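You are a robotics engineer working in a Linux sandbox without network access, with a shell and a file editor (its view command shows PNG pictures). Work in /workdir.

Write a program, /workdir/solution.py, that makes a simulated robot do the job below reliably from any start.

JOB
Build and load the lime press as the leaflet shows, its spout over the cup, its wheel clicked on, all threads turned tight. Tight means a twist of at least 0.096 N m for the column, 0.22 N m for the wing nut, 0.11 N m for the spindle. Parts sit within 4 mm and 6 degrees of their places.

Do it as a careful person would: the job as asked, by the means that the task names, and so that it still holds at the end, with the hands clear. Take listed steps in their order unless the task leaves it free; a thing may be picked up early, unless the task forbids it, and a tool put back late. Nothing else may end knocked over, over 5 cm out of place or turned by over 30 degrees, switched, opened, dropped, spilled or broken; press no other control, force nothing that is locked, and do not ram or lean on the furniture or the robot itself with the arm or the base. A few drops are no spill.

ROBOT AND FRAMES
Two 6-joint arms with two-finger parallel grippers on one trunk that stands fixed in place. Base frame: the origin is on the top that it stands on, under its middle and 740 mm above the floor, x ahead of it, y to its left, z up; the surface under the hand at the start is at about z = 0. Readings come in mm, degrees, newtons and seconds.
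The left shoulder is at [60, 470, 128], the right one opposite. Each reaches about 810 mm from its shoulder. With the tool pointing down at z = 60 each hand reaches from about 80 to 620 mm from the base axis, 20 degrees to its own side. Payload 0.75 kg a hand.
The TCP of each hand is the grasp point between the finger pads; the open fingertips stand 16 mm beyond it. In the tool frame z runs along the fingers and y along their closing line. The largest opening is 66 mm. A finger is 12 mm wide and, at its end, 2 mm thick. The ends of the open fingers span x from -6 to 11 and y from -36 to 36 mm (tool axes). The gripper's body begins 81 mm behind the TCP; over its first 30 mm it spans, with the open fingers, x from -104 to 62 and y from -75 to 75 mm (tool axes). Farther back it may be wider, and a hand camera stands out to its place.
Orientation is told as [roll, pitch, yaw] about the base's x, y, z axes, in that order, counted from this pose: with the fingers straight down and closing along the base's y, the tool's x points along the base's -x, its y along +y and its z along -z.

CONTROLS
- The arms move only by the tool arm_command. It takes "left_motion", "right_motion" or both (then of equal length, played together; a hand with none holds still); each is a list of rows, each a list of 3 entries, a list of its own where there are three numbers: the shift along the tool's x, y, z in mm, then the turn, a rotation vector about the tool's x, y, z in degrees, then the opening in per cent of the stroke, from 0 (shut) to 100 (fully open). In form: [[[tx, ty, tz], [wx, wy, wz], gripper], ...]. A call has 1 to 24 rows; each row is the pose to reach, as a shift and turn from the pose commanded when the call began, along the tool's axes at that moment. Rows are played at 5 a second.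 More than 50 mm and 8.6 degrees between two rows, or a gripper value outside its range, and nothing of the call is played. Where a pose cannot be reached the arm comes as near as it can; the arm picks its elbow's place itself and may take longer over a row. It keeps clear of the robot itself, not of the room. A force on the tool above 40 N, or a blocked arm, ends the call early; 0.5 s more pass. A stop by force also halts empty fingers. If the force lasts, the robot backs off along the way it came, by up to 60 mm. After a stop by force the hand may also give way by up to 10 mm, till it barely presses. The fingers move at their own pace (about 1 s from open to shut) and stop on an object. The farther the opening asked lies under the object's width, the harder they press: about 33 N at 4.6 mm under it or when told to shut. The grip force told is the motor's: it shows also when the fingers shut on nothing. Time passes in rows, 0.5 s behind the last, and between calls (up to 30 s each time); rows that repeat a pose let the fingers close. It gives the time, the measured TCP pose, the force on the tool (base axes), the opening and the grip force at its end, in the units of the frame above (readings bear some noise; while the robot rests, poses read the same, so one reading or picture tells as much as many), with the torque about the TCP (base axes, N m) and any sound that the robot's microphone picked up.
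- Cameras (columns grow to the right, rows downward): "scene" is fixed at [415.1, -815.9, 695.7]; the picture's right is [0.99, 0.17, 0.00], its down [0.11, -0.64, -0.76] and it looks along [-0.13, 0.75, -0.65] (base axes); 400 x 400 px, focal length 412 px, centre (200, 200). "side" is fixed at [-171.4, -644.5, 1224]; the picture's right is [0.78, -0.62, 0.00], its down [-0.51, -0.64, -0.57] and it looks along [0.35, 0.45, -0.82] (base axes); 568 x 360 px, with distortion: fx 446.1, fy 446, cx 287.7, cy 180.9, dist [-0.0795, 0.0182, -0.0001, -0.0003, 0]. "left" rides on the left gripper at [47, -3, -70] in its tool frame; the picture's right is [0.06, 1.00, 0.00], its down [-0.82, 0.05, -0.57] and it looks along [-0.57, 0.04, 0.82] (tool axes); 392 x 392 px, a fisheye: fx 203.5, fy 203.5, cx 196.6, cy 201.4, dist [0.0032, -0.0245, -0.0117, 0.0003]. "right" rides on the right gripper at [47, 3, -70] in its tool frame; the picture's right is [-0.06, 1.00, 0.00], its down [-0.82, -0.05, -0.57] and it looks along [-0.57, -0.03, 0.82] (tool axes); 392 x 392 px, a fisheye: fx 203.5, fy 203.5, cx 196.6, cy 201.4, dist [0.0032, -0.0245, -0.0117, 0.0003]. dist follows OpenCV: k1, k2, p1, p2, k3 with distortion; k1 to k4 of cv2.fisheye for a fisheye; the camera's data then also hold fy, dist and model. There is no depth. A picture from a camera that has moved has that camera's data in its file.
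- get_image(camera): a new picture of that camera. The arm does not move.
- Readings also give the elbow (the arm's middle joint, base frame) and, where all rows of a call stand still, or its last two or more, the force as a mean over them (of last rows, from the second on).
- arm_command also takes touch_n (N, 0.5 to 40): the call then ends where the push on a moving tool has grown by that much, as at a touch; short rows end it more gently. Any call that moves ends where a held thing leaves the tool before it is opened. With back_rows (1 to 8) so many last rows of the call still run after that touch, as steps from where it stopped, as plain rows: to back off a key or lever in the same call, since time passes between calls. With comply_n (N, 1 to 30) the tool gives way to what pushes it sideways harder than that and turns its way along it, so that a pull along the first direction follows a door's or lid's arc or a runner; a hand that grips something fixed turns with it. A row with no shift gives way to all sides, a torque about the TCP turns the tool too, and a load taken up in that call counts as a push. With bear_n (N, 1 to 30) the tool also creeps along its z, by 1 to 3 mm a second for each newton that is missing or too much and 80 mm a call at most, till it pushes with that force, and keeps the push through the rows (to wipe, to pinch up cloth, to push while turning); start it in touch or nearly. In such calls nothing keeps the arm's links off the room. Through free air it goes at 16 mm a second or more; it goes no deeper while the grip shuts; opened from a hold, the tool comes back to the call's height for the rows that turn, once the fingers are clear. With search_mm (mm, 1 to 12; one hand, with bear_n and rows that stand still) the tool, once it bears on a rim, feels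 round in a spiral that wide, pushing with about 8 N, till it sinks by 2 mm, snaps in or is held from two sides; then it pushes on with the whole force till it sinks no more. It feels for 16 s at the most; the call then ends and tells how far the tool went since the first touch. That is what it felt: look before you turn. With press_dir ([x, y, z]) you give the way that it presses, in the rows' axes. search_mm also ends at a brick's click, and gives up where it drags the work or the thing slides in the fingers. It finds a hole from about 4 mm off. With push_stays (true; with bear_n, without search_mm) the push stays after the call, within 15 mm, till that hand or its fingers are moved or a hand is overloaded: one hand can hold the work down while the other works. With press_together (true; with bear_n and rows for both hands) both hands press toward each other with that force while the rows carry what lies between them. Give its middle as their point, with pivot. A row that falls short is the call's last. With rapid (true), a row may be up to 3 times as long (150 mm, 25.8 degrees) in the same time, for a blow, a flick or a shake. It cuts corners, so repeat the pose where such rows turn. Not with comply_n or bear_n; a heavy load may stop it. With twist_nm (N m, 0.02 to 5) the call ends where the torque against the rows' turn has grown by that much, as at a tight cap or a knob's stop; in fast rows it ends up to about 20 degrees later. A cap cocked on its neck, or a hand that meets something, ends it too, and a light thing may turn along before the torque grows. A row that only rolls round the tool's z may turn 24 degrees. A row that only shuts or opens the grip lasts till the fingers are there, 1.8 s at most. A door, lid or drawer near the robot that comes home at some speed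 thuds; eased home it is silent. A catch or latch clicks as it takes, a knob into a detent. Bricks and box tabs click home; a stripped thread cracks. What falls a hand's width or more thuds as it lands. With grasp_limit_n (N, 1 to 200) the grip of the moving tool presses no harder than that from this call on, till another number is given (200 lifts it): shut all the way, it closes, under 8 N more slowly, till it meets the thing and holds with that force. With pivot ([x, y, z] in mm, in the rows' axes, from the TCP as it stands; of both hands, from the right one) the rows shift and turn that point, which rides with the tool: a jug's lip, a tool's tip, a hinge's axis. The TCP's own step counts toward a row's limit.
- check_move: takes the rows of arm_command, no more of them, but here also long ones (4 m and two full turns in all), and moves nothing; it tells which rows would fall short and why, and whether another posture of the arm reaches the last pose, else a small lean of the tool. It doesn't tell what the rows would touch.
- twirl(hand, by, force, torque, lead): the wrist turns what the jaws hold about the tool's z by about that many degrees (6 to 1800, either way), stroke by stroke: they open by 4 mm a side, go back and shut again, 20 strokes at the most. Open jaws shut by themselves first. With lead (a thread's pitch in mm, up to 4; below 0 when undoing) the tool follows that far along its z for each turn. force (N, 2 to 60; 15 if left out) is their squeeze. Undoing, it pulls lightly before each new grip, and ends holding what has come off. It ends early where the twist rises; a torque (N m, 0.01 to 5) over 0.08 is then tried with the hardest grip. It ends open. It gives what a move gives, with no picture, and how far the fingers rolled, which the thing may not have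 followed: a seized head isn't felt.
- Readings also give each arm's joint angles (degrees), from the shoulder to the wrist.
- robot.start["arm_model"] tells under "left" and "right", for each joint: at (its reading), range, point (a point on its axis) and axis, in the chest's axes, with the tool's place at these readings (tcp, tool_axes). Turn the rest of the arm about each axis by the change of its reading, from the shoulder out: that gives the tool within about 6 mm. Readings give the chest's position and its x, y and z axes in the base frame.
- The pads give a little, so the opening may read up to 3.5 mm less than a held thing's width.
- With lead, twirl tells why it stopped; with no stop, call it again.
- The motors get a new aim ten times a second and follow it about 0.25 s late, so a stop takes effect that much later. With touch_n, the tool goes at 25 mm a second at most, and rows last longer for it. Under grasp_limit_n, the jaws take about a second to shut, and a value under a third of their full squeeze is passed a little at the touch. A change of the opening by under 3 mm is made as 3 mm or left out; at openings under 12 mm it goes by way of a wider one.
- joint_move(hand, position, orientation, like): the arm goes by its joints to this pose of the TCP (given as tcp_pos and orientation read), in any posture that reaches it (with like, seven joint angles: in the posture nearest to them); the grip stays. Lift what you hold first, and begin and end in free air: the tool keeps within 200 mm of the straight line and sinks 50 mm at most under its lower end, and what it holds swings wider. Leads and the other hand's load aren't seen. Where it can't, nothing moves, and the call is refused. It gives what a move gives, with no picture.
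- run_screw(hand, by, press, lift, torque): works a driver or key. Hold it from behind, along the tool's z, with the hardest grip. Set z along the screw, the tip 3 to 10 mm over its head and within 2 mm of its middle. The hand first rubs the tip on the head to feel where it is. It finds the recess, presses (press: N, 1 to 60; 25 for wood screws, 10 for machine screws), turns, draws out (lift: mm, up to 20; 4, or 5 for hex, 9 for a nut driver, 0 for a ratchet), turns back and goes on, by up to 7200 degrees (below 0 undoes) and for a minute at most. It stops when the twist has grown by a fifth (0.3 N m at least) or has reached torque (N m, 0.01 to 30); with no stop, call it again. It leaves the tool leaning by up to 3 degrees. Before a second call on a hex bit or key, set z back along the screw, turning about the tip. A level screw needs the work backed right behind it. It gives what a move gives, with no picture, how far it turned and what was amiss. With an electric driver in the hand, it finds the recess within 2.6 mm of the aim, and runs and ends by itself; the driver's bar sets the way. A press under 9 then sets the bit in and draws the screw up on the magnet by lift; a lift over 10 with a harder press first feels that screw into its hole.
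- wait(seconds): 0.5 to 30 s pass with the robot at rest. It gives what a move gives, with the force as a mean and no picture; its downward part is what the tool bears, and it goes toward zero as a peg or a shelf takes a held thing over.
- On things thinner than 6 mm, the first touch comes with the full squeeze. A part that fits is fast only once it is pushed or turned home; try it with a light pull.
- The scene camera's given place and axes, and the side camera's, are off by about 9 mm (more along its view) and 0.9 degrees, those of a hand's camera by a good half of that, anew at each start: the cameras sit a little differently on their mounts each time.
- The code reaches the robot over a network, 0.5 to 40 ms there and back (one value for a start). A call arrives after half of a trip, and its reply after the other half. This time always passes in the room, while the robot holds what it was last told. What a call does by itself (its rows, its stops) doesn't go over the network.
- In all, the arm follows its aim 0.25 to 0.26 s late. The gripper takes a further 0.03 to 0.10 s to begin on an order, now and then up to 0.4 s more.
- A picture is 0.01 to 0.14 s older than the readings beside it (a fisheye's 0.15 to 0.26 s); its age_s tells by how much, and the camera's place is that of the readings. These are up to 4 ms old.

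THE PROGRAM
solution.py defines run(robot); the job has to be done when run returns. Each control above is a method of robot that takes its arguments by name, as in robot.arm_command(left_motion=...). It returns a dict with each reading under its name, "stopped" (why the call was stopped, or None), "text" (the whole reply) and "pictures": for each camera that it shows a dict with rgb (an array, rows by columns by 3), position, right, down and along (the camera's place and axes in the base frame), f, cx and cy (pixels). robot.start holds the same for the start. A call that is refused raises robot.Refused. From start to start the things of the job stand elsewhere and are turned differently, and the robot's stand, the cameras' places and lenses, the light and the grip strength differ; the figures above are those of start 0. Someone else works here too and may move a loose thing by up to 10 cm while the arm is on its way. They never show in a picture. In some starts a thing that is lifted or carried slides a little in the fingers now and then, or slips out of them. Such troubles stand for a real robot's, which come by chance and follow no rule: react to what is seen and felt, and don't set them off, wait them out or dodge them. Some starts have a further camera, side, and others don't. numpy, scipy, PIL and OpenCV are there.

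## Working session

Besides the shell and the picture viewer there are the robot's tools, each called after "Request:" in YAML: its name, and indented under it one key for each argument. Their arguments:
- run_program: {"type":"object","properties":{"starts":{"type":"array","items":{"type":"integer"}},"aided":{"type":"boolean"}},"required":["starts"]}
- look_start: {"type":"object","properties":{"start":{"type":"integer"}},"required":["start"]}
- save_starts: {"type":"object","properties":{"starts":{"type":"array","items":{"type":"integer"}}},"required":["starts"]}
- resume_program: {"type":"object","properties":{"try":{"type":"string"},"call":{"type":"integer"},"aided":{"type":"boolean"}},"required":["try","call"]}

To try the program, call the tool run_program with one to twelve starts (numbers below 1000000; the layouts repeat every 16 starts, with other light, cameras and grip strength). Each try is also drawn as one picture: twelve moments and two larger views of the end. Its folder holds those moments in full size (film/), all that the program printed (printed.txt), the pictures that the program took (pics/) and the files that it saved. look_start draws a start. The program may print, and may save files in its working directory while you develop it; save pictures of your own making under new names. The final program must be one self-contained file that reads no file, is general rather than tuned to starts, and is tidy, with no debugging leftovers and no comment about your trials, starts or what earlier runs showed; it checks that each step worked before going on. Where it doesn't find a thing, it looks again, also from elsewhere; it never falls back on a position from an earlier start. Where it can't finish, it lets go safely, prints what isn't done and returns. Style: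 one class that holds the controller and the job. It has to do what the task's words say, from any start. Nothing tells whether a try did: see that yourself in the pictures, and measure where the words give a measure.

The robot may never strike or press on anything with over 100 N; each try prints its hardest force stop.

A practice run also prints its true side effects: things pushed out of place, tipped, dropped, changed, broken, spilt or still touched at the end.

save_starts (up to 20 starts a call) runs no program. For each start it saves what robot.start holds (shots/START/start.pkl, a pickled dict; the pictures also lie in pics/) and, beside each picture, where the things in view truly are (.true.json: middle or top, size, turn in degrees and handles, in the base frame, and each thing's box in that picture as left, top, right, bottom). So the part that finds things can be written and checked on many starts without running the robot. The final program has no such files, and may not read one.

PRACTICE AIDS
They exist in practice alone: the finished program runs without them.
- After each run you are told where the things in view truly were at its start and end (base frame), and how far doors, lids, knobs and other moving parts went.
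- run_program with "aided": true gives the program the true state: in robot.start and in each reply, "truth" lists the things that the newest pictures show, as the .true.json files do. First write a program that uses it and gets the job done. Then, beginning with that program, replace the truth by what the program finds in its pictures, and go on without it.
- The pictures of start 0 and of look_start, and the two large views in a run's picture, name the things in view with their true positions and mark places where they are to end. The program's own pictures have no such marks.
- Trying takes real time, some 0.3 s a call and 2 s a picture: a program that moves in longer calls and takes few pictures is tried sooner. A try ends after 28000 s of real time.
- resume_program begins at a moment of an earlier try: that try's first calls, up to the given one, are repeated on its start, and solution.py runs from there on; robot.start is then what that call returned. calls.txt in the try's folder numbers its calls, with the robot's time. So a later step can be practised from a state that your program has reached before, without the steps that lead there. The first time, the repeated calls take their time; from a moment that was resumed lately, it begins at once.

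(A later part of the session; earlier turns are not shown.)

```bash
cd /workdir; cat src/p_hand.py
```

```text
    # ------------------------------------------------------------ taking and carrying

    def room_at(self, arm, goal, obstacles, carried):
        """The room round the hand at a pose, or less than none where the arm cannot take that pose."""
        if reach_to_spare(arm.shoulder, goal) < 2:
            return -1.0
        return self.clearance(arm, joints_for(arm.shoulder, goal), obstacles, carried)

    def look_at(self, arm, part, earlier=(), farther=0):
        """Takes a close view of a part, from a direction unlike those of the earlier views."""
        target = place(part.frame, part.shape.middle)
        marks = place(part.frame, surface_points(part.shape.solids)[::3])
        azimuth, now = heading(target - arm.shoulder), self.joints(arm)
        obstacles, others, fingers = self.obstacles(), self.obstacles([part]), self.carried_points(arm)
        options = []
        for roll, lean, distance in itertools.product(range(-90, 91, 15), (-15, 0, 15, 30, 45), (0, 35, 80, 150)):
            goal = self.viewpoint(target, azimuth + roll, lean, 135 + part.shape.height / 2 + farther + distance)
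            eye = place(goal, arm.mount[:3, 3])
            alike = sum(max(0.0, 50 - angle(eye - target, view.camera[:3, 3] - target)) for view in earlier)
            effort = 0.1 * np.abs(joints_for(arm.shoulder, goal) - now).max()
            options.append((0.3 * distance + 0.3 * abs(lean - 15) + 0.05 * abs(roll) + alike + effort, eye, goal))
        ranked = []
        for cost, eye, goal in sorted(options, key=lambda option: option[0]):
            if len(ranked) > 2 and cost > ranked[2][0]:
                break
            if self.room_at(arm, goal, obstacles, fingers) > 18:
                ranked.append((cost + 100 * (1 - clear_sight(marks, eye, others).mean()), goal))
                ranked.sort(key=lambda option: option[0])
        for _, goal in ranked[:3]:
            with contextlib.suppress(Trouble):
                self.travel(arm, goal)
                return self.look(arm)
        raise Trouble(f"the {arm.name} hand gets no view of the {part.kind}")

    def close_views(self, part, arm=None, farther=0):
        """Two views of the place where a part is thought to be; none if the hand cannot get there."""
        arm, views = arm or self.nearest_arm(part.frame[:3, 3]), []
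        with contextlib.suppress(Trouble):
            for _ in range(2):
                views.append(self.look_at(arm, part, views, farther))
        return views

    def locate(self, part, arm=None):
        """Measures a loose part in two close views; where it is not there, looks for it nearby, then all over."""
        places, tried = [] if part.frame is None else [part.frame], []
        if part.lost and places:
            places = self.spot(part, self.close_views(part, farther=110))[:2]
        for shift in (0, -10, 10, None):
            part.misses = []
            while places and len(part.misses) < 4:
                part.frame = places.pop(0)
                views = self.close_views(part, arm)
                if views and self.measure(part, views):
                    part.misses, part.lost = [], False
                    return views
                part.misses.append(place(part.frame, part.shape.middle))
                arm = None
                for part.frame in self.spot(part, views)[:2]:
                    if self.measure(part, views):
                        places.insert(0, part.frame)
                        break
            tried += part.misses
            part.frame, part.misses = None, []
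            if shift is not None:
                places = self.spot(part, self.look_round(shift))
                places.sort(key=lambda frame: sum(norm(place(frame, part.shape.middle) - miss) < 15 for miss in tried) > 1)
        raise Trouble(f"the {part.kind} is not to be found")

    def nearest_arm(self, point):
        return min(self.arms.values(), key=lambda arm: norm(arm.shoulder - point))

    def measure(self, part, views):
        """Takes the pose of a part from close views, if they show it near where it is thought to be."""
        result = rest_near(part.shape, part.frame, views, self.floors(), self.obstacles([part]))
        colour = colour_match(part.shape, result.frame, views)
        DEBUG and print("  measure", part.kind, place(result.frame, part.shape.middle), result.frame[:3, 2].round(2).tolist(), "support %.2f colour %.2f" % (result.support, colour))
        twins = [other.frame for other in self.parts if other.kind == part.kind and other is not part and other.frame is not None]
        poor = result.support < (0.35 if part.shape.rests else 0.42) or colour < 0.3
        if poor or any(norm(place(twin - result.frame, part.shape.middle)) < 9 for twin in twins):
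            return False
        part.frame = result.frame
        return True

    def strain(self, arm, tool, widths, uprights, slack=0.0):
        """What speaks against a pose of the hand: little room, little reach or a twisted wrist."""
        spare = reach_to_spare(arm.shoulder, tool)
        if spare + slack < 2:
            return np.inf
        q = joints_for(arm.shoulder, tool)
        fingers = distance_to(uprights, place(tool, np.vstack([finger_points(width) for width in widths])))
        hand = self.clearance(arm, q, uprights + self.floors(), np.zeros((0, 3))) if fingers + slack > 0.8 else -np.inf
        if hand + slack < 5:
            return np.inf
        return (3 * max(0.0, 6 - fingers) + max(0.0, 20 - hand) + 0.5 * max(0.0, 20 - spare) + 0.04 * abs(q[5])
                + 0.06 * abs(q[3]))

    def floors(self):
        """The table, the boards and the base's plate."""
        return [(np.eye(4), [TABLE])] + [(frame, solids[:1]) for frame, solids in self.furniture()]

    def uprights(self, without):
        """All that stands on the floors, but for one part."""
        return [(frame, solids[1:]) for frame, solids in self.furniture()] + self.placed([without])

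    def floor_under(self, point):
        """The height of the floor at a point."""
        return max(height for height in (0, 10, PLATE_TOP) if distance_to(self.floors(), np.array([[*point[:2], height - 1]])) < 0)

    def off_floor(self, tool, grip, floors):
        """The tool pose drawn back just so far that the fingertips clear the floor, or None if that is too far."""
        tips = np.vstack([finger_points(width) for width in (grip.opening, grip.width)])
        for back in np.arange(0, max(2.5, 0.7 * grip.depth), 0.8):
            drawn = tool @ pose(-Z * back)
            if distance_to(floors, place(drawn, tips)) > 0.6:
                return drawn, back
        return None, np.inf

    def plan(self, part, goals, lift):
        """The best hand and grip to take a part from where it lies to one of the goals, or None."""
        uprights, plans = self.uprights(part), []
        lowest = place(part.frame, surface_points(part.shape.solids))[:, 2].min()
        sunk = np.clip(lowest - self.floor_under(place(part.frame, part.shape.middle)), -5, 0)
        floors = [(moved(frame, Z * sunk), solids) for frame, solids in self.floors()]
        for arm in self.arms.values():
            ends = {}
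            for grip in GRIPS[part.kind]:
                tool = part.frame @ grip.tool
                if tool[2, 2] > -0.55 or abs(tool[2, 1]) > 0.42 or reach_to_spare(arm.shoulder, tool) < 2:
                    continue
                tool, back = self.off_floor(tool, grip, floors)
                if tool is None or min(reach_to_spare(arm.shoulder, each) for each in self.way_out(tool, grip)) < 0:
                    continue
                key = (grip.lean, grip.width) if len(goals) > 2 else id(grip)
                if key not in ends:
                    ends[key] = min(self.end_strain(arm, goal @ grip.tool, grip, lift, uprights) for goal in goals)
                cost = ends[key] + grip.cost + 4 * back * (not grip.low) + 40 * abs(tool[2, 1]) * (abs(grip.lean) > 45)
                cost += 12 * sum(arm is other and angle(grip.tool[:3, 2], failed.tool[:3, 2]) < 12 for other, failed in part.failures)
                if cost < np.inf:
                    cost += self.strain(arm, tool, (grip.opening, grip.width), uprights)
                    plans.append(Data(arm=arm, grip=grip, tool=tool, hold=inverse(tool) @ part.frame, cost=cost,
                                      touch=grip.low and back > 0))
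        for plan in sorted((plan for plan in plans if plan.cost < np.inf), key=lambda plan: plan.cost)[:30]:
            if all(self.allowed(plan.arm, tool) for tool in (plan.tool, *self.way_out(plan.tool, plan.grip))):
                return plan
        return None

    def way_out(self, tool, grip):
        """The poses in front of a grip and above it."""
        return tool @ pose(-Z * (22 + PAD[2] - place(inverse(grip.tool), grip.point)[2])), moved(tool, Z * 14)

    def end_strain(self, arm, tool, grip, lift, uprights, slack=0.0):
        """What speaks against setting a load down in this pose of the hand, coming from lift above it."""
        spare = min(reach_to_spare(arm.shoulder, each) for each in (moved(tool, Z * lift), tool @ pose(-Z * 20)))
        if spare + slack < 1 or abs(tool[2, 1]) > 0.45 or tool[2, 2] > 0.05 + 0.03 * slack:
            return np.inf
        return self.strain(arm, moved(tool, Z * 2), [grip.width + 4], uprights, slack) + 5 * max(0.0, 1 - spare)

    def settle(self, arm, goal, tolerance=0.8, pace=4.0):
        """Brings the tool to a pose and corrects what the joints' friction leaves over."""
        for _ in range(4):
            self.slide(arm, goal, pace)
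            error = difference(self.tool(arm), goal)
            if norm(error[:2]) < tolerance and abs(error[2]) < 1.8 * tolerance:
                break

    def pick(self, part, goals, lift):
        """Takes up a part in such a way that it can be set down at one of the goals; lays it anew if need be."""
        for _ in range(3):
            views = self.locate(part)
            plan = self.plan(part, goals, lift)
            if plan:
                return self.grasp(part, plan, views)
            self.lay_anew(part, views, goals, lift)
        raise Trouble(f"no hand can take the {part.kind} to its place")

    def grasp(self, part, plan, views):
        """Closes in on a part, takes a last look, grips it and lifts it clear."""
        arm, grip, planned = plan.arm, plan.grip, part.frame
        DEBUG and print("  plan", part.kind, plan.arm.name, "lean", plan.grip.lean, "w", plan.grip.width, "cost %.0f" % plan.cost)
        if arm is not views[0].arm:
            views = self.locate(part, arm)
            shift = place(part.frame - planned, part.shape.middle)
            if norm(shift) > 15 or angle(part.frame[:3, 2], planned[:3, 2]) > 8:
                raise Trouble(f"the {part.kind} has been moved")
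            if not part.shape.period or norm(difference(part.frame, planned)[3:]) > 10:
                part.frame = moved(planned, shift)
        self.travel(arm, self.way_out(part.frame @ inverse(plan.hold), grip)[0])
        views, hiding = views + [self.look(arm)], self.obstacles([part])
        result = fit_part(part.shape, part.frame, views, (2, 2, 2, 1, 1, 2), (4, 2.5, 2), hiding=hiding)
        last = fit_part(part.shape, result.frame, views[-1:], (1, 1, 1, 0.5, 0.5, 1), (2.5, 2), hiding=hiding)
        DEBUG and print("  last look %.2f %.2f" % (result.support, last.support), difference(result.frame, part.frame), difference(last.frame, result.frame))
        if last.support < (0.15 if part.shape.rests else 0.25):
            part.failures.append((arm, grip))
            raise Trouble(f"the {part.kind} is not where it was seen")
        part.frame = last.frame
        goal = part.frame @ inverse(plan.hold)
        arm.opening = grip.opening
        self.slide(arm, goal @ pose(-Z * (norm(self.tool(arm)[:3, 3] - goal[:3, 3]) - 16)), 8)
        self.slide(arm, goal @ pose(-Z * 5), 8)
        self.settle(arm, goal, 1.0)
        if plan.touch:
            self.slide(arm, moved(goal, -Z * 3), 3)
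        before = self.tool(arm)
        if (before - goal)[2, 3] < 4:
            self.grip(arm, 0, grasp_limit_n=grip.squeeze)
        DEBUG and print("  grasp", difference(before, goal), "w", self.width(arm), "f", self.reply[arm.name + "_grip_force"], self.reply[arm.name + "_ft_force"])
        if not -4 < self.width(arm) - grip.width < 3:
            self.let_go(arm, grip.opening)
            part.failures.append((arm, grip))
            raise Trouble(f"the {part.kind} is not in the fingers")
        found = inverse(before) @ part.frame
        arm.load, arm.grip, part.seat, part.source = part, grip, None, part.frame
        arm.hold = swung(plan.hold, place(plan.hold, grip.point), Y * difference(found, plan.hold)[4])
        arm.hold = moved(arm.hold, place(found - arm.hold, grip.point) * [1, 0, 1])
        tool, points, obstacles = self.tool(arm), self.carried_points(arm), self.obstacles([part])
        rise = next((rise for rise in range(14, 80, 6) if distance_to(obstacles, place(tool, points) + Z * rise) > 4), 14)
        self.slide(arm, moved(tool, Z * rise), 10)
        return arm

    def let_go(self, arm, opening, back=25):
        """Opens the fingers and draws them back."""
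        if arm.load:
            arm.load.frame = self.tool(arm) @ arm.hold
        arm.load = arm.hold = None
        self.grip(arm, opening, grasp_limit_n=200)
        self.slide(arm, self.tool(arm) @ pose(-Z * back), 12)

    def put_down(self, arm, frame):
        """Sets the load down where it can rest."""
        self.travel(arm, self.hold_at(arm, frame, 24), pace=36)
        self.slide(arm, self.hold_at(arm, frame, 6), 6)
        self.settle(arm, self.hold_at(arm, frame, 0.5), 1.2)
        self.let_go(arm, min(arm.grip.opening, arm.grip.width + 10))
        self.grip(arm, OPEN)

    def open_places(self, part, arm):
        """Points on the table or a board with room all round, those handiest for the arm first."""
        obstacles, places = self.uprights(part) + [(self.base(), BASE.solids)], []
        reach = max(norm(corner - part.shape.middle) for body in part.shape.solids for corner in body.corners)
        for azimuth, radius in itertools.product(range(-15, 70, 5), range(250, 440, 20)):
            point = self.facing(arm, azimuth, radius, 10)[:3, 3]
            levels = {self.floor_under(each) for each in circle(min(reach, 50) + 12, 0, point[:2], 12)}
            room = distance_to(obstacles, circle(reach, 15, point[:2], 16))
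            if len(levels) == 1 and room > 10 and abs(point[1]) < 500 and self.is_free(point + Z * 8, part):
                places.append((room - 0.1 * abs(radius - 340), np.r_[point[:2], levels.pop()]))
        return [point for _, point in sorted(places, key=lambda entry: -entry[0])]

    def lay_anew(self, part, views, goals, lift):
        """Moves a part that no hand can take to its goals to a place from which one can."""
        source, arm, options = part.frame, views[0].arm, []
        for point, swing in itertools.product(self.open_places(part, arm)[:12:4], (0, 45, -45, 90, -90, 180)):
            part.frame = laid(part.shape, source, point, heading(point - arm.shoulder) + swing)
            onward = self.plan(part, goals, lift)
            options.append((onward.cost if onward else np.inf, part.frame))
        part.frame = source
        for _, goal in sorted(options, key=lambda option: option[0]):
            plan = self.plan(part, [goal], 24)
            if plan:
                return self.put_down(self.grasp(part, plan, views), goal)
        raise Trouble(f"no hand can take the {part.kind}")

    def check_hold(self, arm, view):
        """Sees how the load lies in the fingers."""
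        part, tool = arm.load, self.tool(arm)
        axes = np.kron(np.eye(2), tool[:3, :3])
        lever = np.eye(6)
        lever[:3, 3:] = np.cross(np.eye(3), arm.hold[:3, :3] @ (part.shape.middle - arm.grip.point)).T * np.pi / 180
        doubt = axes @ lever @ np.diag([1.5, 0.5, 2] + ([2, 4, 2] if part.kind == "nut" else [0.7, 2, 0.7])) ** 2 @ lever.T @ axes.T
        doubt[5, 5] += 2.5 ** 2 * (part.shape.period == 360)
        result = fit_part(part.shape, tool @ arm.hold, [view], doubt, (8, 5, 3, 2))
        DEBUG and print("  hold %.2f" % result.support, result.count, difference(inverse(tool) @ result.frame, arm.hold))
        if result.support > 0.4:
            arm.hold = inverse(tool) @ result.frame
        return result.support
```

```bash
cd /workdir; cat src/q_set.py src/r_turn.py
```

```text
    # ------------------------------------------------------------ setting parts in their places

    def in_view(self, without):
        """The parts as they may hide others from a camera, those in the hands included."""
        for arm in self.arms.values():
            if arm.load:
                arm.load.frame = self.tool(arm) @ arm.hold
        return self.placed([without])

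    def sight_base(self, view):
        """Takes up where the base stands now; the hands may have nudged it."""
        self.doubt[24:, 24:] += np.diag([0.8, 0.8, 0.3]) ** 2
        before = self.base()
        seen = self.learn_from_base(view, (8, 5, 3, 2.5), self.in_view(None))
        view.arm.local = view.local
        DEBUG and (not seen or norm(difference(self.base(), before)) > 0.7) and print("  base", seen, difference(self.base(), before)[[0, 1, 5]])
        return seen

    def sight_part(self, part, views, doubt=1.5):
        """Takes up where a part that is in the press stands now."""
        result = fit_part(part.shape, part.frame, views, (doubt, doubt, 0.3, 0.1, 0.1, 1), (5, 3, 2), hiding=self.in_view(part))
        DEBUG and print("  sight", part.kind, "%.2f" % result.support, result.count, difference(result.frame, part.frame)[[0, 1, 2, 5]])
        if result.support > 0.35 and result.count > 15:
            part.frame, part.seat = result.frame, inverse(self.base()) @ result.frame
        return result.support

    def sight_site(self, arm, site):
        """Takes a look at a site; tells whether it is where it should be, or None if too little of it shows."""
        view = self.look(arm)
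        seen = self.sight_base(view)
        if arm.load:
            self.check_hold(arm, view)
        return (site.on and self.sight_part(site.on, [view]) > 0.35) or seen

    def goal(self, site):
        return (site.on.frame if site.on else self.base()) @ site.at

    def turns_of(self, part):
        period = 15 if part.kind == "nut" else part.shape.period or 15
        return [pose(rotation=turn(Z * yaw)) for yaw in range(0, 360, period)]

    def height(self, arm, goal):
        """How far the load is above a goal."""
        return place(self.tool(arm) @ arm.hold, arm.grip.point * [1, 1, 0])[2] - goal[2, 3]

    def hold_at(self, arm, goal, height, shift=np.zeros(3)):
        return moved(goal, shift + Z * height) @ inverse(arm.hold)

    def hover(self, arm, site):
        """Brings the load over its site and takes a look at both; gives its goal, turned as the hand likes it."""
        part, lift = arm.load, site.entry + 12
        for attempt in range(3):
            uprights, before, spins = self.uprights(part), arm.hold, self.turns_of(part)
            strains = [self.end_strain(arm, self.hold_at(arm, self.goal(site) @ spin, site.release), arm.grip,
                                       lift - site.release, uprights, slack=4) for spin in spins]
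            if min(strains) == np.inf:
                raise Trouble(f"the {part.kind} lies badly in the fingers")
            spin = spins[np.argmin(strains)]
            self.travel(arm, self.hold_at(arm, self.goal(site) @ spin, lift), pace=36)
            if self.sight_site(arm, site) is False and attempt == 0:
                self.find_base_again(arm)
            elif norm(difference(arm.hold, before)[3:]) < 6:
                break
        return self.goal(site) @ spin

    def press_to(self, arm, goal, height, shift=np.zeros(3)):
        """Lowers the load towards a height; gives the height that it gets to."""
        start = self.height(arm, goal)
        heights = list(np.linspace(start, height, int(abs(start - height) / 3) + 2)[1:]) + [height]
        self.run_joints(arm, [joints_for(arm.shoulder, self.hold_at(arm, goal, h, shift)) for h in heights], contact=True)
        return self.height(arm, goal)

    def poke(self, arm, goal, site, shift):
        """Lowers the load onto its seat from just above; gives the height at which it comes to rest."""
        self.slide(arm, self.hold_at(arm, goal, site.entry + 7, shift), 5)
        self.settle(arm, self.hold_at(arm, goal, site.entry + 3, shift), max(0.6, site.step / 2.5))
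        error = (self.tool(arm) @ arm.hold)[:3, 3] - goal[:3, 3]
        if norm((error - shift)[:2]) > 5:
            raise Trouble(f"the {arm.load.kind} cannot be brought over its place")
        reached = self.press_to(arm, goal, max(site.entry - 6, -2.5), shift)
        if site.entry - 3 < reached < site.entry + 2 and (self.reply[arm.name + "_ft_force"][2] < 6 or site.push > 9):
            reached = self.press_to(arm, goal, max(site.entry - site.push, -site.push / 2), shift)
        DEBUG and print("  poke", shift[:2], "at", error, "reached %.1f of entry %.1f" % (reached, site.entry), self.reply[arm.name + "_ft_force"])
        return reached

    def feed(self, arm, goal, site):
        """Pokes the load at its seat, in widening rings, until it sinks past the entry; gives the shift that fits."""
        entry = site.entry
        if site.sink < 3:
            entry = self.poke(arm, goal, site, unit(self.tool(arm)[:3, 1] * [1, 1, 0]) * 6)
        rings = [ring * site.step * turn(Z * (at + 30 * ring)) @ X for ring in (1, 2) for at in range(0, 360, 60 // ring)]
        for shift in [np.zeros(3)] + rings[:6 if not arm.load.retried else 18]:
            if self.poke(arm, goal, site, shift) < entry - site.sink:
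                return shift
        self.slide(arm, self.hold_at(arm, goal, site.entry + 12), 5)
        raise Trouble(f"the {arm.load.kind} does not go into its place")

    def fetch(self, part, site):
        """The arm that holds the part, ready for its site; takes it up if none does."""
        for arm in self.arms.values():
            if arm.load is part:
                return arm
        goal = moved(self.goal(site), Z * site.release)
        return self.pick(part, [goal @ spin for spin in self.turns_of(part)], site.entry + 12 - site.release)

    def set_in(self, part, site, gap=9):
        """Fetches a part, lowers it onto its seat and lets go of it; gives the arm."""
        arm = self.fetch(part, site)
        goal = self.hover(arm, site)
        if site.release >= site.entry:
            self.settle(arm, self.hold_at(arm, goal, site.entry + 3))
            self.settle(arm, self.hold_at(arm, goal, site.release))
        else:
            shift = self.feed(arm, goal, site)
            if self.height(arm, goal) > site.release + 1 and site.sink >= 3:
                self.press_to(arm, goal, site.release, shift)
        DEBUG and print("  down to", (self.tool(arm) @ arm.hold - goal)[:3, 3], self.reply[arm.name + "_ft_force"])
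        self.let_go(arm, min(arm.grip.opening, arm.grip.width + gap))
        self.seat(part, goal)
        return arm

    def seat(self, part, frame):
        part.frame, part.seat = frame, inverse(self.base()) @ frame

    def two_views(self, arm, part):
        views = [self.look(arm)]
        self.sight_base(views[0])
        views.append(self.look_at(arm, part, views))
        self.sight_base(views[1])
        return [self.aligned(view) for view in views]

    def inspect(self, part, views, slack=3.8):
        """Checks that a part rests on its seat; it counts as loose again if it is seen to lie otherwise."""
        form, hiding = part.shape, self.in_view(part)
        seated = refit(form, [part.frame], views, (slack + 1, slack + 1, 1), 0.4, hiding)
        if form.period == 360:
            seated = aim_spout(form, seated.frame, views, hiding)
        loose = refit(form, [part.frame], views, (7.5, 7.5, 12), 4, hiding)
        found = loose if 0.85 * loose.support > seated.support else seated
        error = difference(found.frame, part.frame)
        DEBUG and print("  inspect", part.kind, "%.2f %.2f" % (seated.support, loose.support), error, (inverse(self.base()) @ found.frame)[:3, 3])
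        askew = norm(error[3:5]) > (25 if part.kind == "lime" else 5) or (form.period == 360 and abs(error[5]) > 4)
        if found.support < 0.25 or norm(error[:2]) > slack or abs(error[2]) > (14 if part.kind == "lime" else 3.5) or askew:
            part.frame, part.seat, part.fallen = found.frame, None, True
            raise Trouble(f"the {part.kind} does not sit in its place")
        self.seat(part, nudged(part.frame, error * [1, 1, 0, 0, 0, 1]))

    def stack(self, part, site):
        """Sets a part in its place and sees that it sits there."""
        if part.seat is None:
            self.grip(self.set_in(part, site, 4.5 if part.kind == "lime" else 9), OPEN)
        arm = self.busy or self.nearest_arm(part.frame[:3, 3])
        self.inspect(part, self.two_views(arm, part), 8 if part.kind == "lime" else 3.8)

    # ------------------------------------------------------------ turning threads

    def over(self, arm, point, depth, roll):
        """The most upright tool pose that has a point between the pads, with the wrist at this roll."""
        azimuth = heading(point - arm.shoulder)
        for lean in np.arange(0, 40, 0.5):
            axes = tool_axes(azimuth, lean)
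            tool = pose(point - axes[:, 2] * (PAD[2] - depth), axes)
            if norm(tool[:3, 3] - HAND_LENGTH * tool[:3, 2] - arm.shoulder) < 599:
                break
        return tool @ pose(rotation=turn(Z * roll))

    def twist(self, arm):
        """The torque that the wrist exerts clockwise."""
        return -float(self.read_pose(arm.name)[:3, 2] @ self.reply[arm.name + "_moment"])

    def wrist(self, arm):
        return self.read_joints(arm)[5]

    def roll(self, arm, by, pace=23.0, **options):
        """Rolls the wrist; gives how far it has gone."""
        start = self.wrist(arm)
        steps = np.linspace(0, by, int(abs(by) / pace) + 2)[1:]
        self.send(arm, [pose(rotation=turn(Z * step)) for step in steps], **options)
        return self.wrist(arm) - start

    def round_thread(self, arm, part, site, roll, rise=0.0):
        """The tool pose with the fingers round a threaded part, or that far above."""
        thread, point = THREADS[part.kind], self.goal(site)[:3, 3]
        return self.over(arm, np.r_[point[:2], part.frame[2, 3] + thread.height + rise], thread.depth, roll)

    def wrist_friction(self, arm):
        """The torque that it takes to roll the empty hand."""
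        self.roll(arm, -20)
        readings = []
        for _ in range(4):
            self.roll(arm, 5)
            readings.append(self.twist(arm))
        return float(np.clip(np.median(readings), 0.02, 0.2))

    def fasten(self, part, site):
        """Sets a threaded part on its thread and turns it down until it is tight."""
        thread = THREADS[part.kind]
        if part.seat is None:
            self.set_in(part, site)
            self.seat(part, moved(part.frame, Z * site.release))
        point = place(part.frame, Z * thread.height)
        arm, start = self.nearest_arm(point), -90.0
        if part.kind == "nut":
            start = wrap(heading(point - arm.shoulder) - heading(part.frame[:3, 0]) + 50, 180) - 50
        clear = part.shape.height - thread.height + thread.depth + 10
        self.travel(arm, self.round_thread(arm, part, site, start, clear), pace=36)
        self.grip(arm, thread.opening, grasp_limit_n=thread.squeeze)
        friction = self.wrist_friction(arm)
        self.sight_site(arm, site)
        self.slide(arm, self.round_thread(arm, part, site, start, clear / 2), 8)
        self.settle(arm, self.round_thread(arm, part, site, start))
        DEBUG and print("  wind", part.kind, arm.name, "lean %.1f" % angle(self.tool(arm)[:3, 2], -Z), "start %.0f friction %.2f" % (start, friction))
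        try:
            self.wind(arm, part, site, friction)
        finally:
            self.grip(arm, thread.opening, grasp_limit_n=200)
            self.slide(arm, self.round_thread(arm, part, site, self.wrist(arm), clear), 12)
            self.grip(arm, OPEN)

    def wind(self, arm, part, site, friction):
        """Turns a part down its thread, half a turn a stroke, and tightens it at the end."""
        thread, total = THREADS[part.kind], 0.0
        for stroke in range(thread.strokes):
            before = self.tool(arm)
            self.grip(arm, 0, grasp_limit_n=thread.squeeze)
            width, pulled = self.width(arm), difference(self.tool(arm), before)
            if width < thread.width - 4.5:
                part.seat, part.fallen = None, True
                raise Trouble(f"the {part.kind} is not on its thread")
            gone = self.roll(arm, min(180.0, 160 - self.wrist(arm)), twist_nm=thread.notice)
            total += gone
            self.seat(part, moved(part.frame, -Z * min(thread.pitch * gone / 360, part.frame[2, 3] - self.goal(site)[2, 3])))
            DEBUG and print("  stroke %d w %.1f pull" % (stroke, width), pulled[:3], "gone %.0f total %.0f M %.2f w %.1f" % (gone, total, self.twist(arm), self.width(arm)), difference(self.tool(arm), before)[:3], near_truth(self, part))
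            overdue = thread.pitch * total / 360 > 1.15 * site.release
            if (self.reply["stopped"] or overdue) and self.tighten(arm, part, site, friction):
                return self.seat(part, moved(part.frame, Z * (self.goal(site) - part.frame)[2, 3]))
            start = -90.0 if part.kind != "nut" else wrap(self.wrist(arm) + 70, 180) - 70
            self.regrip(arm, part, site, start, look=stroke % 2)
        raise Trouble(f"the {part.kind} does not get tight")

    def regrip(self, arm, part, site, roll, look=False):
        """Opens the fingers, rolls them back and centres them anew round the part."""
        self.grip(arm, THREADS[part.kind].opening)
        self.roll(arm, roll - self.wrist(arm))
        if look:
            self.sight_site(arm, site)
        goal = self.round_thread(arm, part, site, roll)
        error = difference(self.tool(arm), goal)
        if norm(error[:2]) > 1.0 or abs(error[2]) > 2.0:
            self.settle(arm, goal)

    def tighten(self, arm, part, site, friction):
        """Turns on in small steps with the full squeeze; tells whether the thread holds the wanted torque.

        The fingers slip on a round part before its thread can come to harm; a nut is turned by its wings.
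        """
        winged, tight = part.kind == "nut", THREADS[part.kind].tight
        if not winged or self.wrist(arm) > 45:
            self.regrip(arm, part, site, self.wrist(arm) - 180 if winged else -25.0)
        self.grip(arm, 0, grasp_limit_n=200)
        torques = []
        while self.wrist(arm) < 160 and len(torques) < (28 if winged else 10):
            self.roll(arm, 4 if winged else 5)
            torques.append(self.twist(arm) - friction)
            held = torques[-1] > tight if winged else len(torques) > 4 and np.median(torques[-4:]) > tight
            if held or (len(torques) > 5 and max(torques[-5:]) < 0.07):
                break
        DEBUG and print("  tighten", np.array(torques).round(2).tolist(), "w", self.width(arm), near_truth(self, part))
        return bool(torques) and held

    # ------------------------------------------------------------ the wheel

    def click_on(self, wheel, site):
        """Sets the wheel on the spindle's peg and presses on it with the fingertips until it clicks."""
        if wheel.seat is None:
            self.clicked = False
            self.grip(self.set_in(wheel, site), OPEN)
        top = place(self.goal(site), Z * (wheel.shape.height + site.release))
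        arm = self.nearest_arm(top)
        if not self.clicked:
            self.travel(arm, self.over(arm, top + Z * 22, 0, 0), pace=36)
            self.sight_site(arm, site)
            top[:2] = self.goal(site)[:2, 3]
            self.grip(arm, 0, grasp_limit_n=200)
            self.settle(arm, self.over(arm, top + Z * 3, 0, 0), 1.2)
            for force in (8, 14, 20, 25, 30, 30):
                self.send(arm, [np.eye(4)] * 6, bear_n=force, press_dir=(-self.tool(arm)[2, :3]).tolist())
                off = place(self.tool(arm), Z * PAD[2]) - top
                DEBUG and print("  press", force, off, self.reply[arm.name + "_ft_force"], self.clicked, near_truth(self, wheel))
                if self.clicked or norm(off[:2]) > 12 or off[2] < -10:
                    break
            self.slide(arm, moved(self.tool(arm), Z * 12), 6)
            self.slide(arm, self.over(arm, top + Z * 30, 0, 0), 10)
            self.grip(arm, OPEN)
        if not self.clicked:
            self.inspect(wheel, self.two_views(self.busy, wheel))
            raise Trouble("the wheel has not clicked on")
```

```bash
cd /workdir; grep -n "" runs/030_start10/printed.txt | grep -v "stroke\|^[0-9]*: *$" | awk 'NR>0' | cut -c1-220 | tail -110
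```

```text
93:  last look 0.64 0.58 [ 0.1 -0.1 -0.1 -0.  -0.1  0.2] [-0.1 -0.2 -0.2 -0.1  0.1  0. ]
94:  grasp [-0.9  0.  -1.  -0.   0.   0.3] w 17.9 f 32.7 [-0.4, 0.2, 4.4]
95:  hold 0.56 209 [-2.1 -0.5 -0.2  0.2 -0.4 -0. ]
96:  poke [0. 0.] at [ 0.5  0.5 20. ] reached 4.9 of entry 16.0 [3.8, 5.6, -2.1]
97:  down to [-0.6  0.7  4.9] [3.8, 5.6, -2.1]
98:  wind column right lean 1.6 start -90 friction 0.03
106:  [464 617s] stopped in row 8 (right hand): the torque grew by the amount asked
108:  tighten [0.12, 0.16, 0.18, 0.24, 0.19] w 17.9 ([22.0, 70.0, 102.0], -60.0, 0)
109:TRUE column ([22.0, 70.0, 102.0], -60.0, 0) [([356.0, -80.0, 30.0], -90.0, 0)]
110:== mark 475 t=628 wall=1132 column
111:  measure column [ 469.2 -314.8   94.5] [-0.0, -0.0, 1.0] support 0.66 colour 0.77
112:  plan column right lean 0 w 19.2 cost 0
113:  last look 0.58 0.48 [ 0.1  0.2 -0.3 -0.  -0.   0.1] [ 0.1 -0.3 -0.4 -0.1  0.   0. ]
114:  grasp [-1.   0.2 -1.3  0.   0.1  0.2] w 17.9 f 33.3 [0.6, 0.9, 0.2]
115:  hold 0.77 186 [ 0.9 -0.8 -0.4  0.3  0.1 -0. ]
116:  poke [0. 0.] at [-0.3 -1.4 18.7] reached 9.4 of entry 16.0 [0.0, 0.5, 1.2]
117:  down to [-0.1  1.   5.6] [0.5, 0.4, 9.1]
118:  wind column right lean 0.5 start -90 friction 0.04
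127:  [574 763s] stopped in row 2 (right hand): the torque grew by the amount asked
129:  tighten [0.16, 0.18, 0.09, 0.16, 0.2] w 17.9 ([22.0, -70.0, 102.0], -77.0, 0)
130:TRUE column ([22.0, -70.0, 102.0], -77.0, 0) [([356.0, -80.0, 30.0], -90.0, 0)]
131:== mark 585 t=774 wall=1429 column
132:  measure crossbar [ 398.4 -339.5   32.2] [-0.0, 0.0, 1.0] support 0.71 colour 0.91
133:  plan crossbar right lean 0 w 30 cost 4
134:  last look 0.71 0.72 [0.2 0.2 0.1 0.1 0.3 0. ] [ 0.2  0.4  0.1  0.2  0.1 -0.1]
135:  grasp [-0.1  0.4 -0.3  0.1  0.1 -0.1] w 29.4 f 33.1 [0.8, 0.4, 4.6]
136:  hold 0.79 373 [-0.7  0.  -0.1 -0.1 -0.2 -0.2]
137:  poke [0. 0.] at [ 0.3  0.4 30.5] reached 24.0 of entry 28.5 [4.0, 4.7, -0.8]
138:  down to [0.1 0.8 0.6] [3.6, 4.4, -0.3]
139:  inspect crossbar 0.76 0.76 [ 0.5  0.2  0.5 -0.1  0.4 -0. ] [ 23.4   0.2 157. ]
140:TRUE crossbar ([23.0, 0.0, 165.0], -90.0, 0) [([356.0, -80.0, 30.0], -90.0, 0)]
141:== mark 615 t=813 wall=1492 crossbar
142:  measure washer [ 275.  -248.9   23.5] [0.01, 0.11, 0.99] support 0.88 colour 0.82
143:  plan washer right lean 10 w 22 cost 9
144:  last look 0.89 0.92 [ 0.   0.1 -0.4 -0.1  0.3 -0.1] [ 0.1  0.1 -0.4  0.   0.1 -0. ]
145:  grasp [ 0.1 -0.6 -0.4  0.1  0.3 -0.1] w 20.7 f 32.8 [0.8, 0.1, 5.9]
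146:  hold 0.76 70 [ 1.4  0.1  0.1 -0.  -1.7 -0. ]
147:  sight crossbar 0.66 259 [-0.4 -0.3  0.   0.1]
148:  poke [0. 0.] at [ 0.4 -0.1 21.9] reached 7.6 of entry 16.5 [5.2, 5.9, 1.3]
149:  down to [0.3 0.2 2.5] [5.3, 6.6, 2.6]
150:  base None [0. 0. 0.]
151:  inspect washer 0.55 0.84 [ 0.7  0.4 -0.4  0.5 -0.6 -0.2] [ 23.6  70.4 168.1]
152:TRUE washer ([23.0, 70.0, 170.0], -91.0, 0) [([356.0, -80.0, 30.0], -90.0, 0)]
153:== mark 650 t=853 wall=1565 washer
154:  measure washer [ 334.6 -250.2   22.8] [0.03, 0.08, 1.0] support 0.87 colour 0.82
155:  plan washer right lean 0 w 22 cost 8
156:  last look 0.75 0.67 [-0.1 -0.1  0.1  0.3 -0.2  0.1] [-0.3 -0.4 -0.4  0.1 -0.   0. ]
157:  grasp [ 0.7  0.4  0.4  0.2 -0.  -0.1] w 20.4 f 32.9 [-2.0, -2.5, 0.1]
158:  hold 0.81 68 [-1.1  0.1  2.  -0.   1.7  0. ]
159:  sight crossbar 0.69 69 [ 0.1  1.4 -0.  -0.2]
160:  poke [0. 0.] at [ 0.8 -0.7 17.8] reached 11.2 of entry 16.5 [-0.2, 0.5, 1.0]
161:  down to [-0.6  0.4  4.2] [0.0, 1.7, 0.5]
162:  inspect washer 0.84 0.84 [-0.8 -0.8  0.9 -0.1 -0.   1.1] [ 22.2 -69.5 169.4]
163:TRUE washer ([21.0, -70.0, 170.0], 60.0, 0) [([356.0, -80.0, 30.0], -90.0, 0)]
164:== mark 683 t=898 wall=1642 washer
165:  measure nut [ 211.1 -451.7    8.8] [1.0, -0.03, 0.01] support 0.86 colour 0.96
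166:  plan nut right lean 56 w 39 cost 22
167:  last look 0.82 0.79 [-0.  -0.2 -0.1 -0.2 -0.1 -0.2] [-0.1 -0.2 -0.2 -0.  -0.  -0.2]
168:  grasp [ 0.8  0.6 -0.4  0.1 -0.1 -0.1] w 38.2 f 32.9 [-2.3, 0.3, -0.4]
169:  base None [0. 0. 0.]
170:  hold 0.87 93 [-0.3 -0.1  0.5  0.3  0.4 -0.2]
171:  sight crossbar 0.80 233 [ 0.4 -1.4  0.3 -0.3]
172:  poke [0. 0.] at [-0.4  0.6 17. ] reached 8.6 of entry 14.0 [1.6, 2.6, 3.0]
173:  down to [-0.6  0.5  8.7] [-0.1, -1.3, -0.3]
174:  sight crossbar 0.73 235 [-0.4 -0.2  0.2  0.4]
175:  wind nut right lean 6.0 start -49 friction 0.02
178:  sight crossbar 0.69 276 [-0.  -0.4 -0.  -0. ]
179:the nut is not on its thread.
180:  measure nut [379.7 -13.5 188.6] [-0.0, -0.0, 1.0] support 0.79 colour 0.71
181:  plan nut right lean 20 w 39 cost 8
182:  last look 0.82 0.89 [-0.  -0.  -0.2  0.2  0.1  0.3] [ 0.  -0.  -0.3 -0.   0.1 -0. ]
183:  grasp [-0.2  2.   2.4  0.4 -0.1  0.5] w 38.2 f 32.6 [1.4, 2.2, 0.1]
184:  [767 1001s] stopped in row 3 (right hand): the held thing left the tool
185:the nut has slipped out of the fingers.
186:  measure nut [ 393.3 -220.2    5.7] [-0.0, 0.01, 1.0] support 0.34 colour 0.00
187:  measure nut [ 375.3 -191.4   18.4] [-0.03, -0.31, 0.95] support 0.19 colour 0.00
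188:  measure nut [ 487.1 -412.1   29.7] [-0.02, 0.27, 0.96] support 0.46 colour 0.03
189:  measure nut [ 402.  -290.5   10.8] [-0.0, 0.0, 1.0] support 0.70 colour 0.07
190:  measure nut [ 397.  -292.5   32.7] [0.27, 0.16, 0.95] support 0.24 colour 0.00
191:  measure nut [ 475.3 -421.8    7.7] [0.01, -0.26, 0.96] support 0.56 colour 0.01
192:  measure nut [ 407.9 -280.6   10.6] [0.94, 0.32, 0.12] support 0.52 colour 0.11
193:  measure nut [ 386.8 -280.4    2.5] [0.0, 0.0, 1.0] support 1.00 colour 0.08
194:  measure nut [552.8 157.6  46. ] [-0.25, 0.21, 0.95] support 0.08 colour 0.00
195:  measure nut [450.3  20.7  24.8] [0.18, 0.2, 0.96] support 0.40 colour 0.03
196:the nut is not to be found.
197:  measure nut [ 479.6 -404.7    8.8] [-0.0, -0.0, 1.0] support 0.30 colour 0.02
198:  measure nut [ 418.  -316.1   35.1] [-0.96, 0.28, -0.04] support 0.57 colour 0.10
199:  measure nut [ 400.6 -383.7   10.9] [-0.03, 0.0, 1.0] support 0.67 colour 0.11
200:  measure nut [ 486.8 -413.5   27.7] [0.01, 0.29, 0.96] support 0.38 colour 0.03
201:  measure nut [ 400.3 -300.    15.5] [0.23, -0.22, 0.95] support 0.39 colour 0.12
202:  measure nut [ 456.1 -403.1   27. ] [-0.26, 0.01, 0.97] support 0.34 colour 0.17
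203:  measure nut [ 468.9 -395.7   35.5] [0.01, 1.0, 0.05] support 0.47 colour 0.01
204:  measure nut [ 464.7 -410.1   19.1] [-0.59, 0.81, 0.05] support 0.57 colour 0.11
205:  measure nut [552.4 132.4  27.6] [-0.0, 0.0, 1.0] support 0.07 colour 0.00
206:  measure nut [441.3   3.2  18.2] [0.29, 0.0, 0.96] support 0.60 colour 0.12
207:the nut is not to be found.
208:  measure nut [537.3 150.9  34.8] [0.26, -0.0, 0.97] support 0.03 colour 0.00
209:  measure nut [539.1 143.   26.7] [-1.0, -0.01, 0.01] support 0.04 colour 0.00
210:  measure nut [547.4 136.6  30.8] [0.68, 0.73, 0.01] support 0.10 colour 0.00
211:the nut is not to be found.
212:  measure nut [ 457.3 -390.6   18.7] [0.0, -0.0, 1.0] support 0.27 colour 0.17
213:  measure nut [ 454.2 -415.    22.1] [-0.17, 0.04, 0.98] support 0.50 colour 0.13
214:  measure nut [ 463.9 -408.4    6.9] [0.51, -0.86, 0.07] support 0.72 colour 0.17
215:  measure nut [ 455.4 -402.1   14.5] [0.0, -0.0, 1.0] support 0.64 colour 0.06
216:  measure nut [ 396.5 -291.8   23.2] [0.32, -0.95, 0.0] support 0.23 colour 0.01
217:  measure nut [ 403.9 -292.7    9.9] [-0.02, 0.0, 1.0] support 0.75 colour 0.11
218:  measure nut [547.8 130.3  29.4] [-0.17, -0.24, 0.95] support 0.09 colour 0.00
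219:  measure nut [537.7 143.4  29.8] [-1.0, 0.01, 0.01] support 0.05 colour 0.00
220:the nut is not to be found.
222:FAILED the nut cannot be fitted
```

```bash
cd /workdir; grep -n "" runs/030_start14/printed.txt | awk '/TRUE crossbar/{f=1} f' | cut -c1-220 | head -150
```

```text
141:TRUE crossbar ([23.0, -1.0, 165.0], -90.0, 0) [([356.0, -80.0, 30.0], -90.0, 0)]
142:== mark 650 t=874 wall=1648 crossbar
143:  measure washer [ 330.1 -256.7   24.2] [-0.01, 0.07, 1.0] support 0.96 colour 0.83
144:  plan washer right lean 10 w 22 cost 11
145:  last look 0.89 0.92 [ 0.  -0.1 -0.1  0.   0.4 -0.2] [ 0.5 -0.2 -0.8  0.   0.1 -0.1]
146:  grasp [-0.3  0.1  0.2 -0.   0.1  0. ] w 20.4 f 32.7 [0.0, -0.5, 4.3]
147:  hold 0.63 64 [ 0.9  0.1  1.2 -0.1  0.2  0. ]
148:  sight crossbar 0.62 278 [ 0.2 -0.6  0.2  0.1]
149:  poke [0. 0.] at [-0.6 -0.  19.3] reached 9.7 of entry 16.5 [4.3, 6.8, 1.4]
150:  down to [0.1 2.2 5.5] [4.1, 7.9, 2.4]
151:  base None [0. 0. 0.]
152:  inspect washer 0.63 0.71 [-0.6  1.8  1.3 -0.   0.   0.5] [ 21.7  71.5 170. ]
153:TRUE washer ([22.0, 70.0, 170.0], -44.0, 0) [([356.0, -80.0, 30.0], -90.0, 0)]
154:== mark 680 t=915 wall=1728 washer
155:  measure washer [ 269.6 -261.5   24.2] [0.1, -0.0, 1.0] support 0.98 colour 0.82
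156:  plan washer right lean 0 w 22 cost 3
157:  last look 0.91 0.80 [ 0.1  0.1 -0.1  0.  -0.   0. ] [ 0.   0.   0.2 -0.  -0.1  0. ]
158:  grasp [-0.   0.8 -1.5  0.1 -0.   0.1] w 20.4 f 33.2 [-1.6, -2.4, -0.9]
159:  hold 0.62 65 [ 0.4  0.2  1.2  0.   0.1 -0. ]
160:  sight crossbar 0.60 86 [ 0.   1.8  0.  -0.1]
161:  poke [0. 0.] at [ 0.6 -0.9 19.6] reached 17.5 of entry 16.5 [0.2, -1.3, 13.7]
162:  poke [1.1 0.6] at [ 1.7 -0.4 17.8] reached 17.5 of entry 16.5 [-0.7, 0.3, 12.4]
163:  poke [0.  1.3] at [-0.1  1.9 20.5] reached 17.5 of entry 16.5 [4.2, 2.1, 6.6]
164:  poke [-1.1  0.6] at [ 0.8  2.6 18.5] reached 13.9 of entry 16.5 [0.1, -0.4, 12.8]
165:  poke [-1.1 -0.7] at [-1.  -0.4 18.5] reached 9.9 of entry 16.5 [2.2, 2.9, 2.5]
166:  down to [-1.1 -0.7  4.1] [3.8, 3.8, 2.2]
167:  inspect washer 0.66 0.72 [-1.4 -1.5  2.7  0.   0.   0.7] [ 21.4 -69.9 171.4]
168:TRUE washer ([22.0, -70.0, 170.0], -60.0, 0) [([356.0, -80.0, 30.0], -90.0, 0)]
169:== mark 739 t=986 wall=1937 washer
170:  measure nut [ 333.6 -325.3   23.8] [0.0, -0.0, 1.0] support 0.76 colour 0.84
171:  plan nut right lean 10 w 39 cost 10
172:  last look 0.72 0.65 [ 0.1  0.2 -0.1 -0.1  0.1 -0.1] [ 0.3  0.1 -0.1 -0.   0.  -0.1]
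173:  grasp [ 1.   0.6  0.7  0.1  0.1 -0.3] w 38.1 f 33.1 [-0.1, 0.7, -0.6]
174:  hold 0.79 88 [-0.6 -0.3  3.4  0.5 -0.  -0.9]
175:  sight crossbar 0.67 252 [-0.1 -1.7  0.1  0.1]
176:  poke [0. 0.] at [ 1.4  1.3 19. ] reached 6.4 of entry 14.0 [5.4, 8.0, 4.5]
177:  down to [-0.2  2.6  6.4] [5.4, 8.0, 4.5]
178:  sight crossbar 0.44 281 [-1.1 -0.4  0.3 -1.2]
179:  wind nut right lean 5.8 start -95 friction 0.05
180:  [786 1047s] stopped in row 3 (right hand): the torque grew by the amount asked
181:  stroke 0 w 17.1 pull [-0.5 -2.  -0.7] gone 26 total 26 M -0.01 w 1.4 [  6.  -11.7   0.1] ([22.0, 70.0, 189.0], -58.0, 0)
182:  tighten [0.15, 0.09, 0.2, 0.01, 0.11, 0.21, 0.16, 0.22, 0.18, 0.16, 0.16, 0.14, 0.15, 0.26, 0.28, 0.43] w 1.1 ([23.2, 69.8, 189.0], -107.0, 0)
183:TRUE nut ([23.2, 69.8, 189.0], -118.0, 0) [([350.0, -74.0, 30.0], -94.0, 0)]
184:== mark 806 t=1064 wall=2187 nut
185:  measure nut [ 273.9 -329.3   23.2] [0.0, 0.0, 1.0] support 0.71 colour 0.92
186:  plan nut right lean 0 w 39 cost 1
187:  last look 0.68 0.61 [ 0.  -0.  -0.  -0.   0.2 -0.2] [ 0.  -0.1  0.2  0.   0.  -0.1]
188:  grasp [ 0.  -0.  -0.1 -0.   0.   0.1] w 38.1 f 32.9 [1.1, 0.3, 0.1]
189:  base False [0. 0. 0.]
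190:  hold 0.80 89 [-1.1  0.1  2.2 -0.9 -0.9 -1. ]
191:  sight crossbar 0.06 78 [-2.2  0.1 -0.  -0.8]
192:  base False [0. 0. 0.]
193:  hold 0.73 89 [-0.  -0.   0.3 -0.3  0.2 -0.4]
194:  sight crossbar 0.08 77 [-1.3  0.  -0.  -0.5]
195:  poke [0. 0.] at [-0.1  0.2 16.1] reached 12.4 of entry 14.0 [2.3, 1.0, 9.1]
196:  poke [1.3 0.7] at [ 1.2  0.8 17.5] reached 7.1 of entry 14.0 [4.0, 4.7, 1.5]
197:  down to [1.3 2.  7.1] [4.0, 4.7, 1.5]
198:  [851 1117s] heard: thud
199:  base False [0. 0. 0.]
200:  sight crossbar 0.12 122 [-0.2  1.1  0.   0.2]
201:  wind nut right lean 0.6 start -89 friction 0.02
202:the nut is not on its thread.
203:  measure nut [ 384.2 -160.6  183.4] [0.16, 0.1, 0.98] support 0.37 colour 0.00
204:  measure nut [ 428.5 -206.5   10.1] [0.5, -0.87, 0.01] support 0.61 colour 0.96
205:  measure nut [ 428.6 -206.8   11. ] [0.49, -0.87, 0.03] support 0.68 colour 0.80
206:  plan nut right lean 0 w 9.6 cost 21
207:  last look 0.62 0.48 [ 0.1  0.1 -0.1 -0.1 -0.   0. ] [ 0.2  0.1 -0.1 -0.   0.  -0. ]
208:  grasp [-0.8 -1.8  0.8 -0.2  0.3  0.1] w 9.8 f 32.6 [2.4, 1.9, 1.0]
209:  measure nut [ 187.6 -252.7    9.3] [-0.26, 0.97, 0.02] support 0.69 colour 0.97
210:  plan nut right lean 56 w 38 cost 32
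211:  last look 0.67 0.82 [-0.2  0.5 -0.6 -0.3 -0.5  0.9] [-0.2  0.2 -0.6 -0.1 -0.   0. ]
212:  grasp [-0.4 -0.7  0.8 -0.1 -0.1 -0.2] w 37.0 f 32.4 [-2.1, -2.9, 17.9]
213:  base None [0. 0. 0.]
214:  hold 0.65 97 [ 1.4  1.  -0.1 -2.9  4.5  2.8]
215:  sight crossbar 0.21 162 [-2.3 -0.3 -0.1  0.1]
216:  base None [0. 0. 0.]
217:  hold 0.66 96 [-0.5  0.3  0.9 -0.7 -1.6  1. ]
218:  sight crossbar 0.13 242 [-1.   1.2 -0.3  0. ]
219:  poke [0. 0.] at [ 0.4  0.3 16.5] reached 8.0 of entry 14.0 [0.5, 0.3, 1.9]
220:  down to [0.7 0.  8. ] [0.5, 0.3, 1.9]
221:  [959 1234s] heard: thud
222:  base False [0. 0. 0.]
223:  sight crossbar 0.06 90 [-0.8  0.6  0.  -0.1]
224:  wind nut right lean 0.2 start 1 friction 0.04
225:the nut is not on its thread.
226:  measure nut [ 370.9 -145.9  181.7] [0.4, 0.05, 0.92] support 0.38 colour 0.01
227:  measure nut [464.6 -66.8   7. ] [1.0, 0.06, -0.05] support 0.55 colour 0.76
228:  measure nut [464.8 -67.    7.4] [0.99, -0.1, -0.14] support 0.54 colour 0.93
229:  plan nut left lean 45 w 9.6 cost 51
230:  measure nut [464.6 -64.6   8.4] [0.97, -0.04, -0.23] support 0.48 colour 0.64
231:  last look 0.34 0.29 [ 0.6 -0.9  0.8  0.1  0.2  0.7] [ 0.2  0.1 -0.  -0.   0.   0.1]
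232:  grasp [ 1.3 -0.1 -0.2 -0.  -0.4 -0.1] w 10.4 f 32.6 [-1.0, 0.4, 0.6]
233:  measure nut [ 191.2 -260.1    8.8] [0.37, 0.93, 0.01] support 0.76 colour 0.96
234:  plan nut right lean 64 w 38 cost 33
235:  last look 0.72 0.70 [-0.3  0.3 -0.3  0.   0.2 -0.7] [-0.1  0.2 -0.3 -0.   0.  -0.1]
236:  grasp [ 1.   0.5  0.7  0.3 -0.3 -0.1] w 37.0 f 32.9 [2.3, 0.7, 18.7]
237:  [1057 1349s] stopped in row 3 (right hand): the held thing left the tool
238:the nut has slipped out of the fingers.
239:  measure nut [ 157.2 -313.4    8.4] [-0.4, -0.88, -0.26] support 0.51 colour 0.94
240:no hand can take the nut.
241:  measure nut [ 157.6 -313.2    7.4] [-0.36, -0.86, -0.35] support 0.58 colour 0.98
242:no hand can take the nut.
243:  measure nut [ 157.8 -313.3    7.7] [-0.34, -0.8, -0.49] support 0.73 colour 0.98
244:no hand can take the nut.
245:                                                                                                                                                                                                                        
246:FAILED the nut cannot be fitted
```

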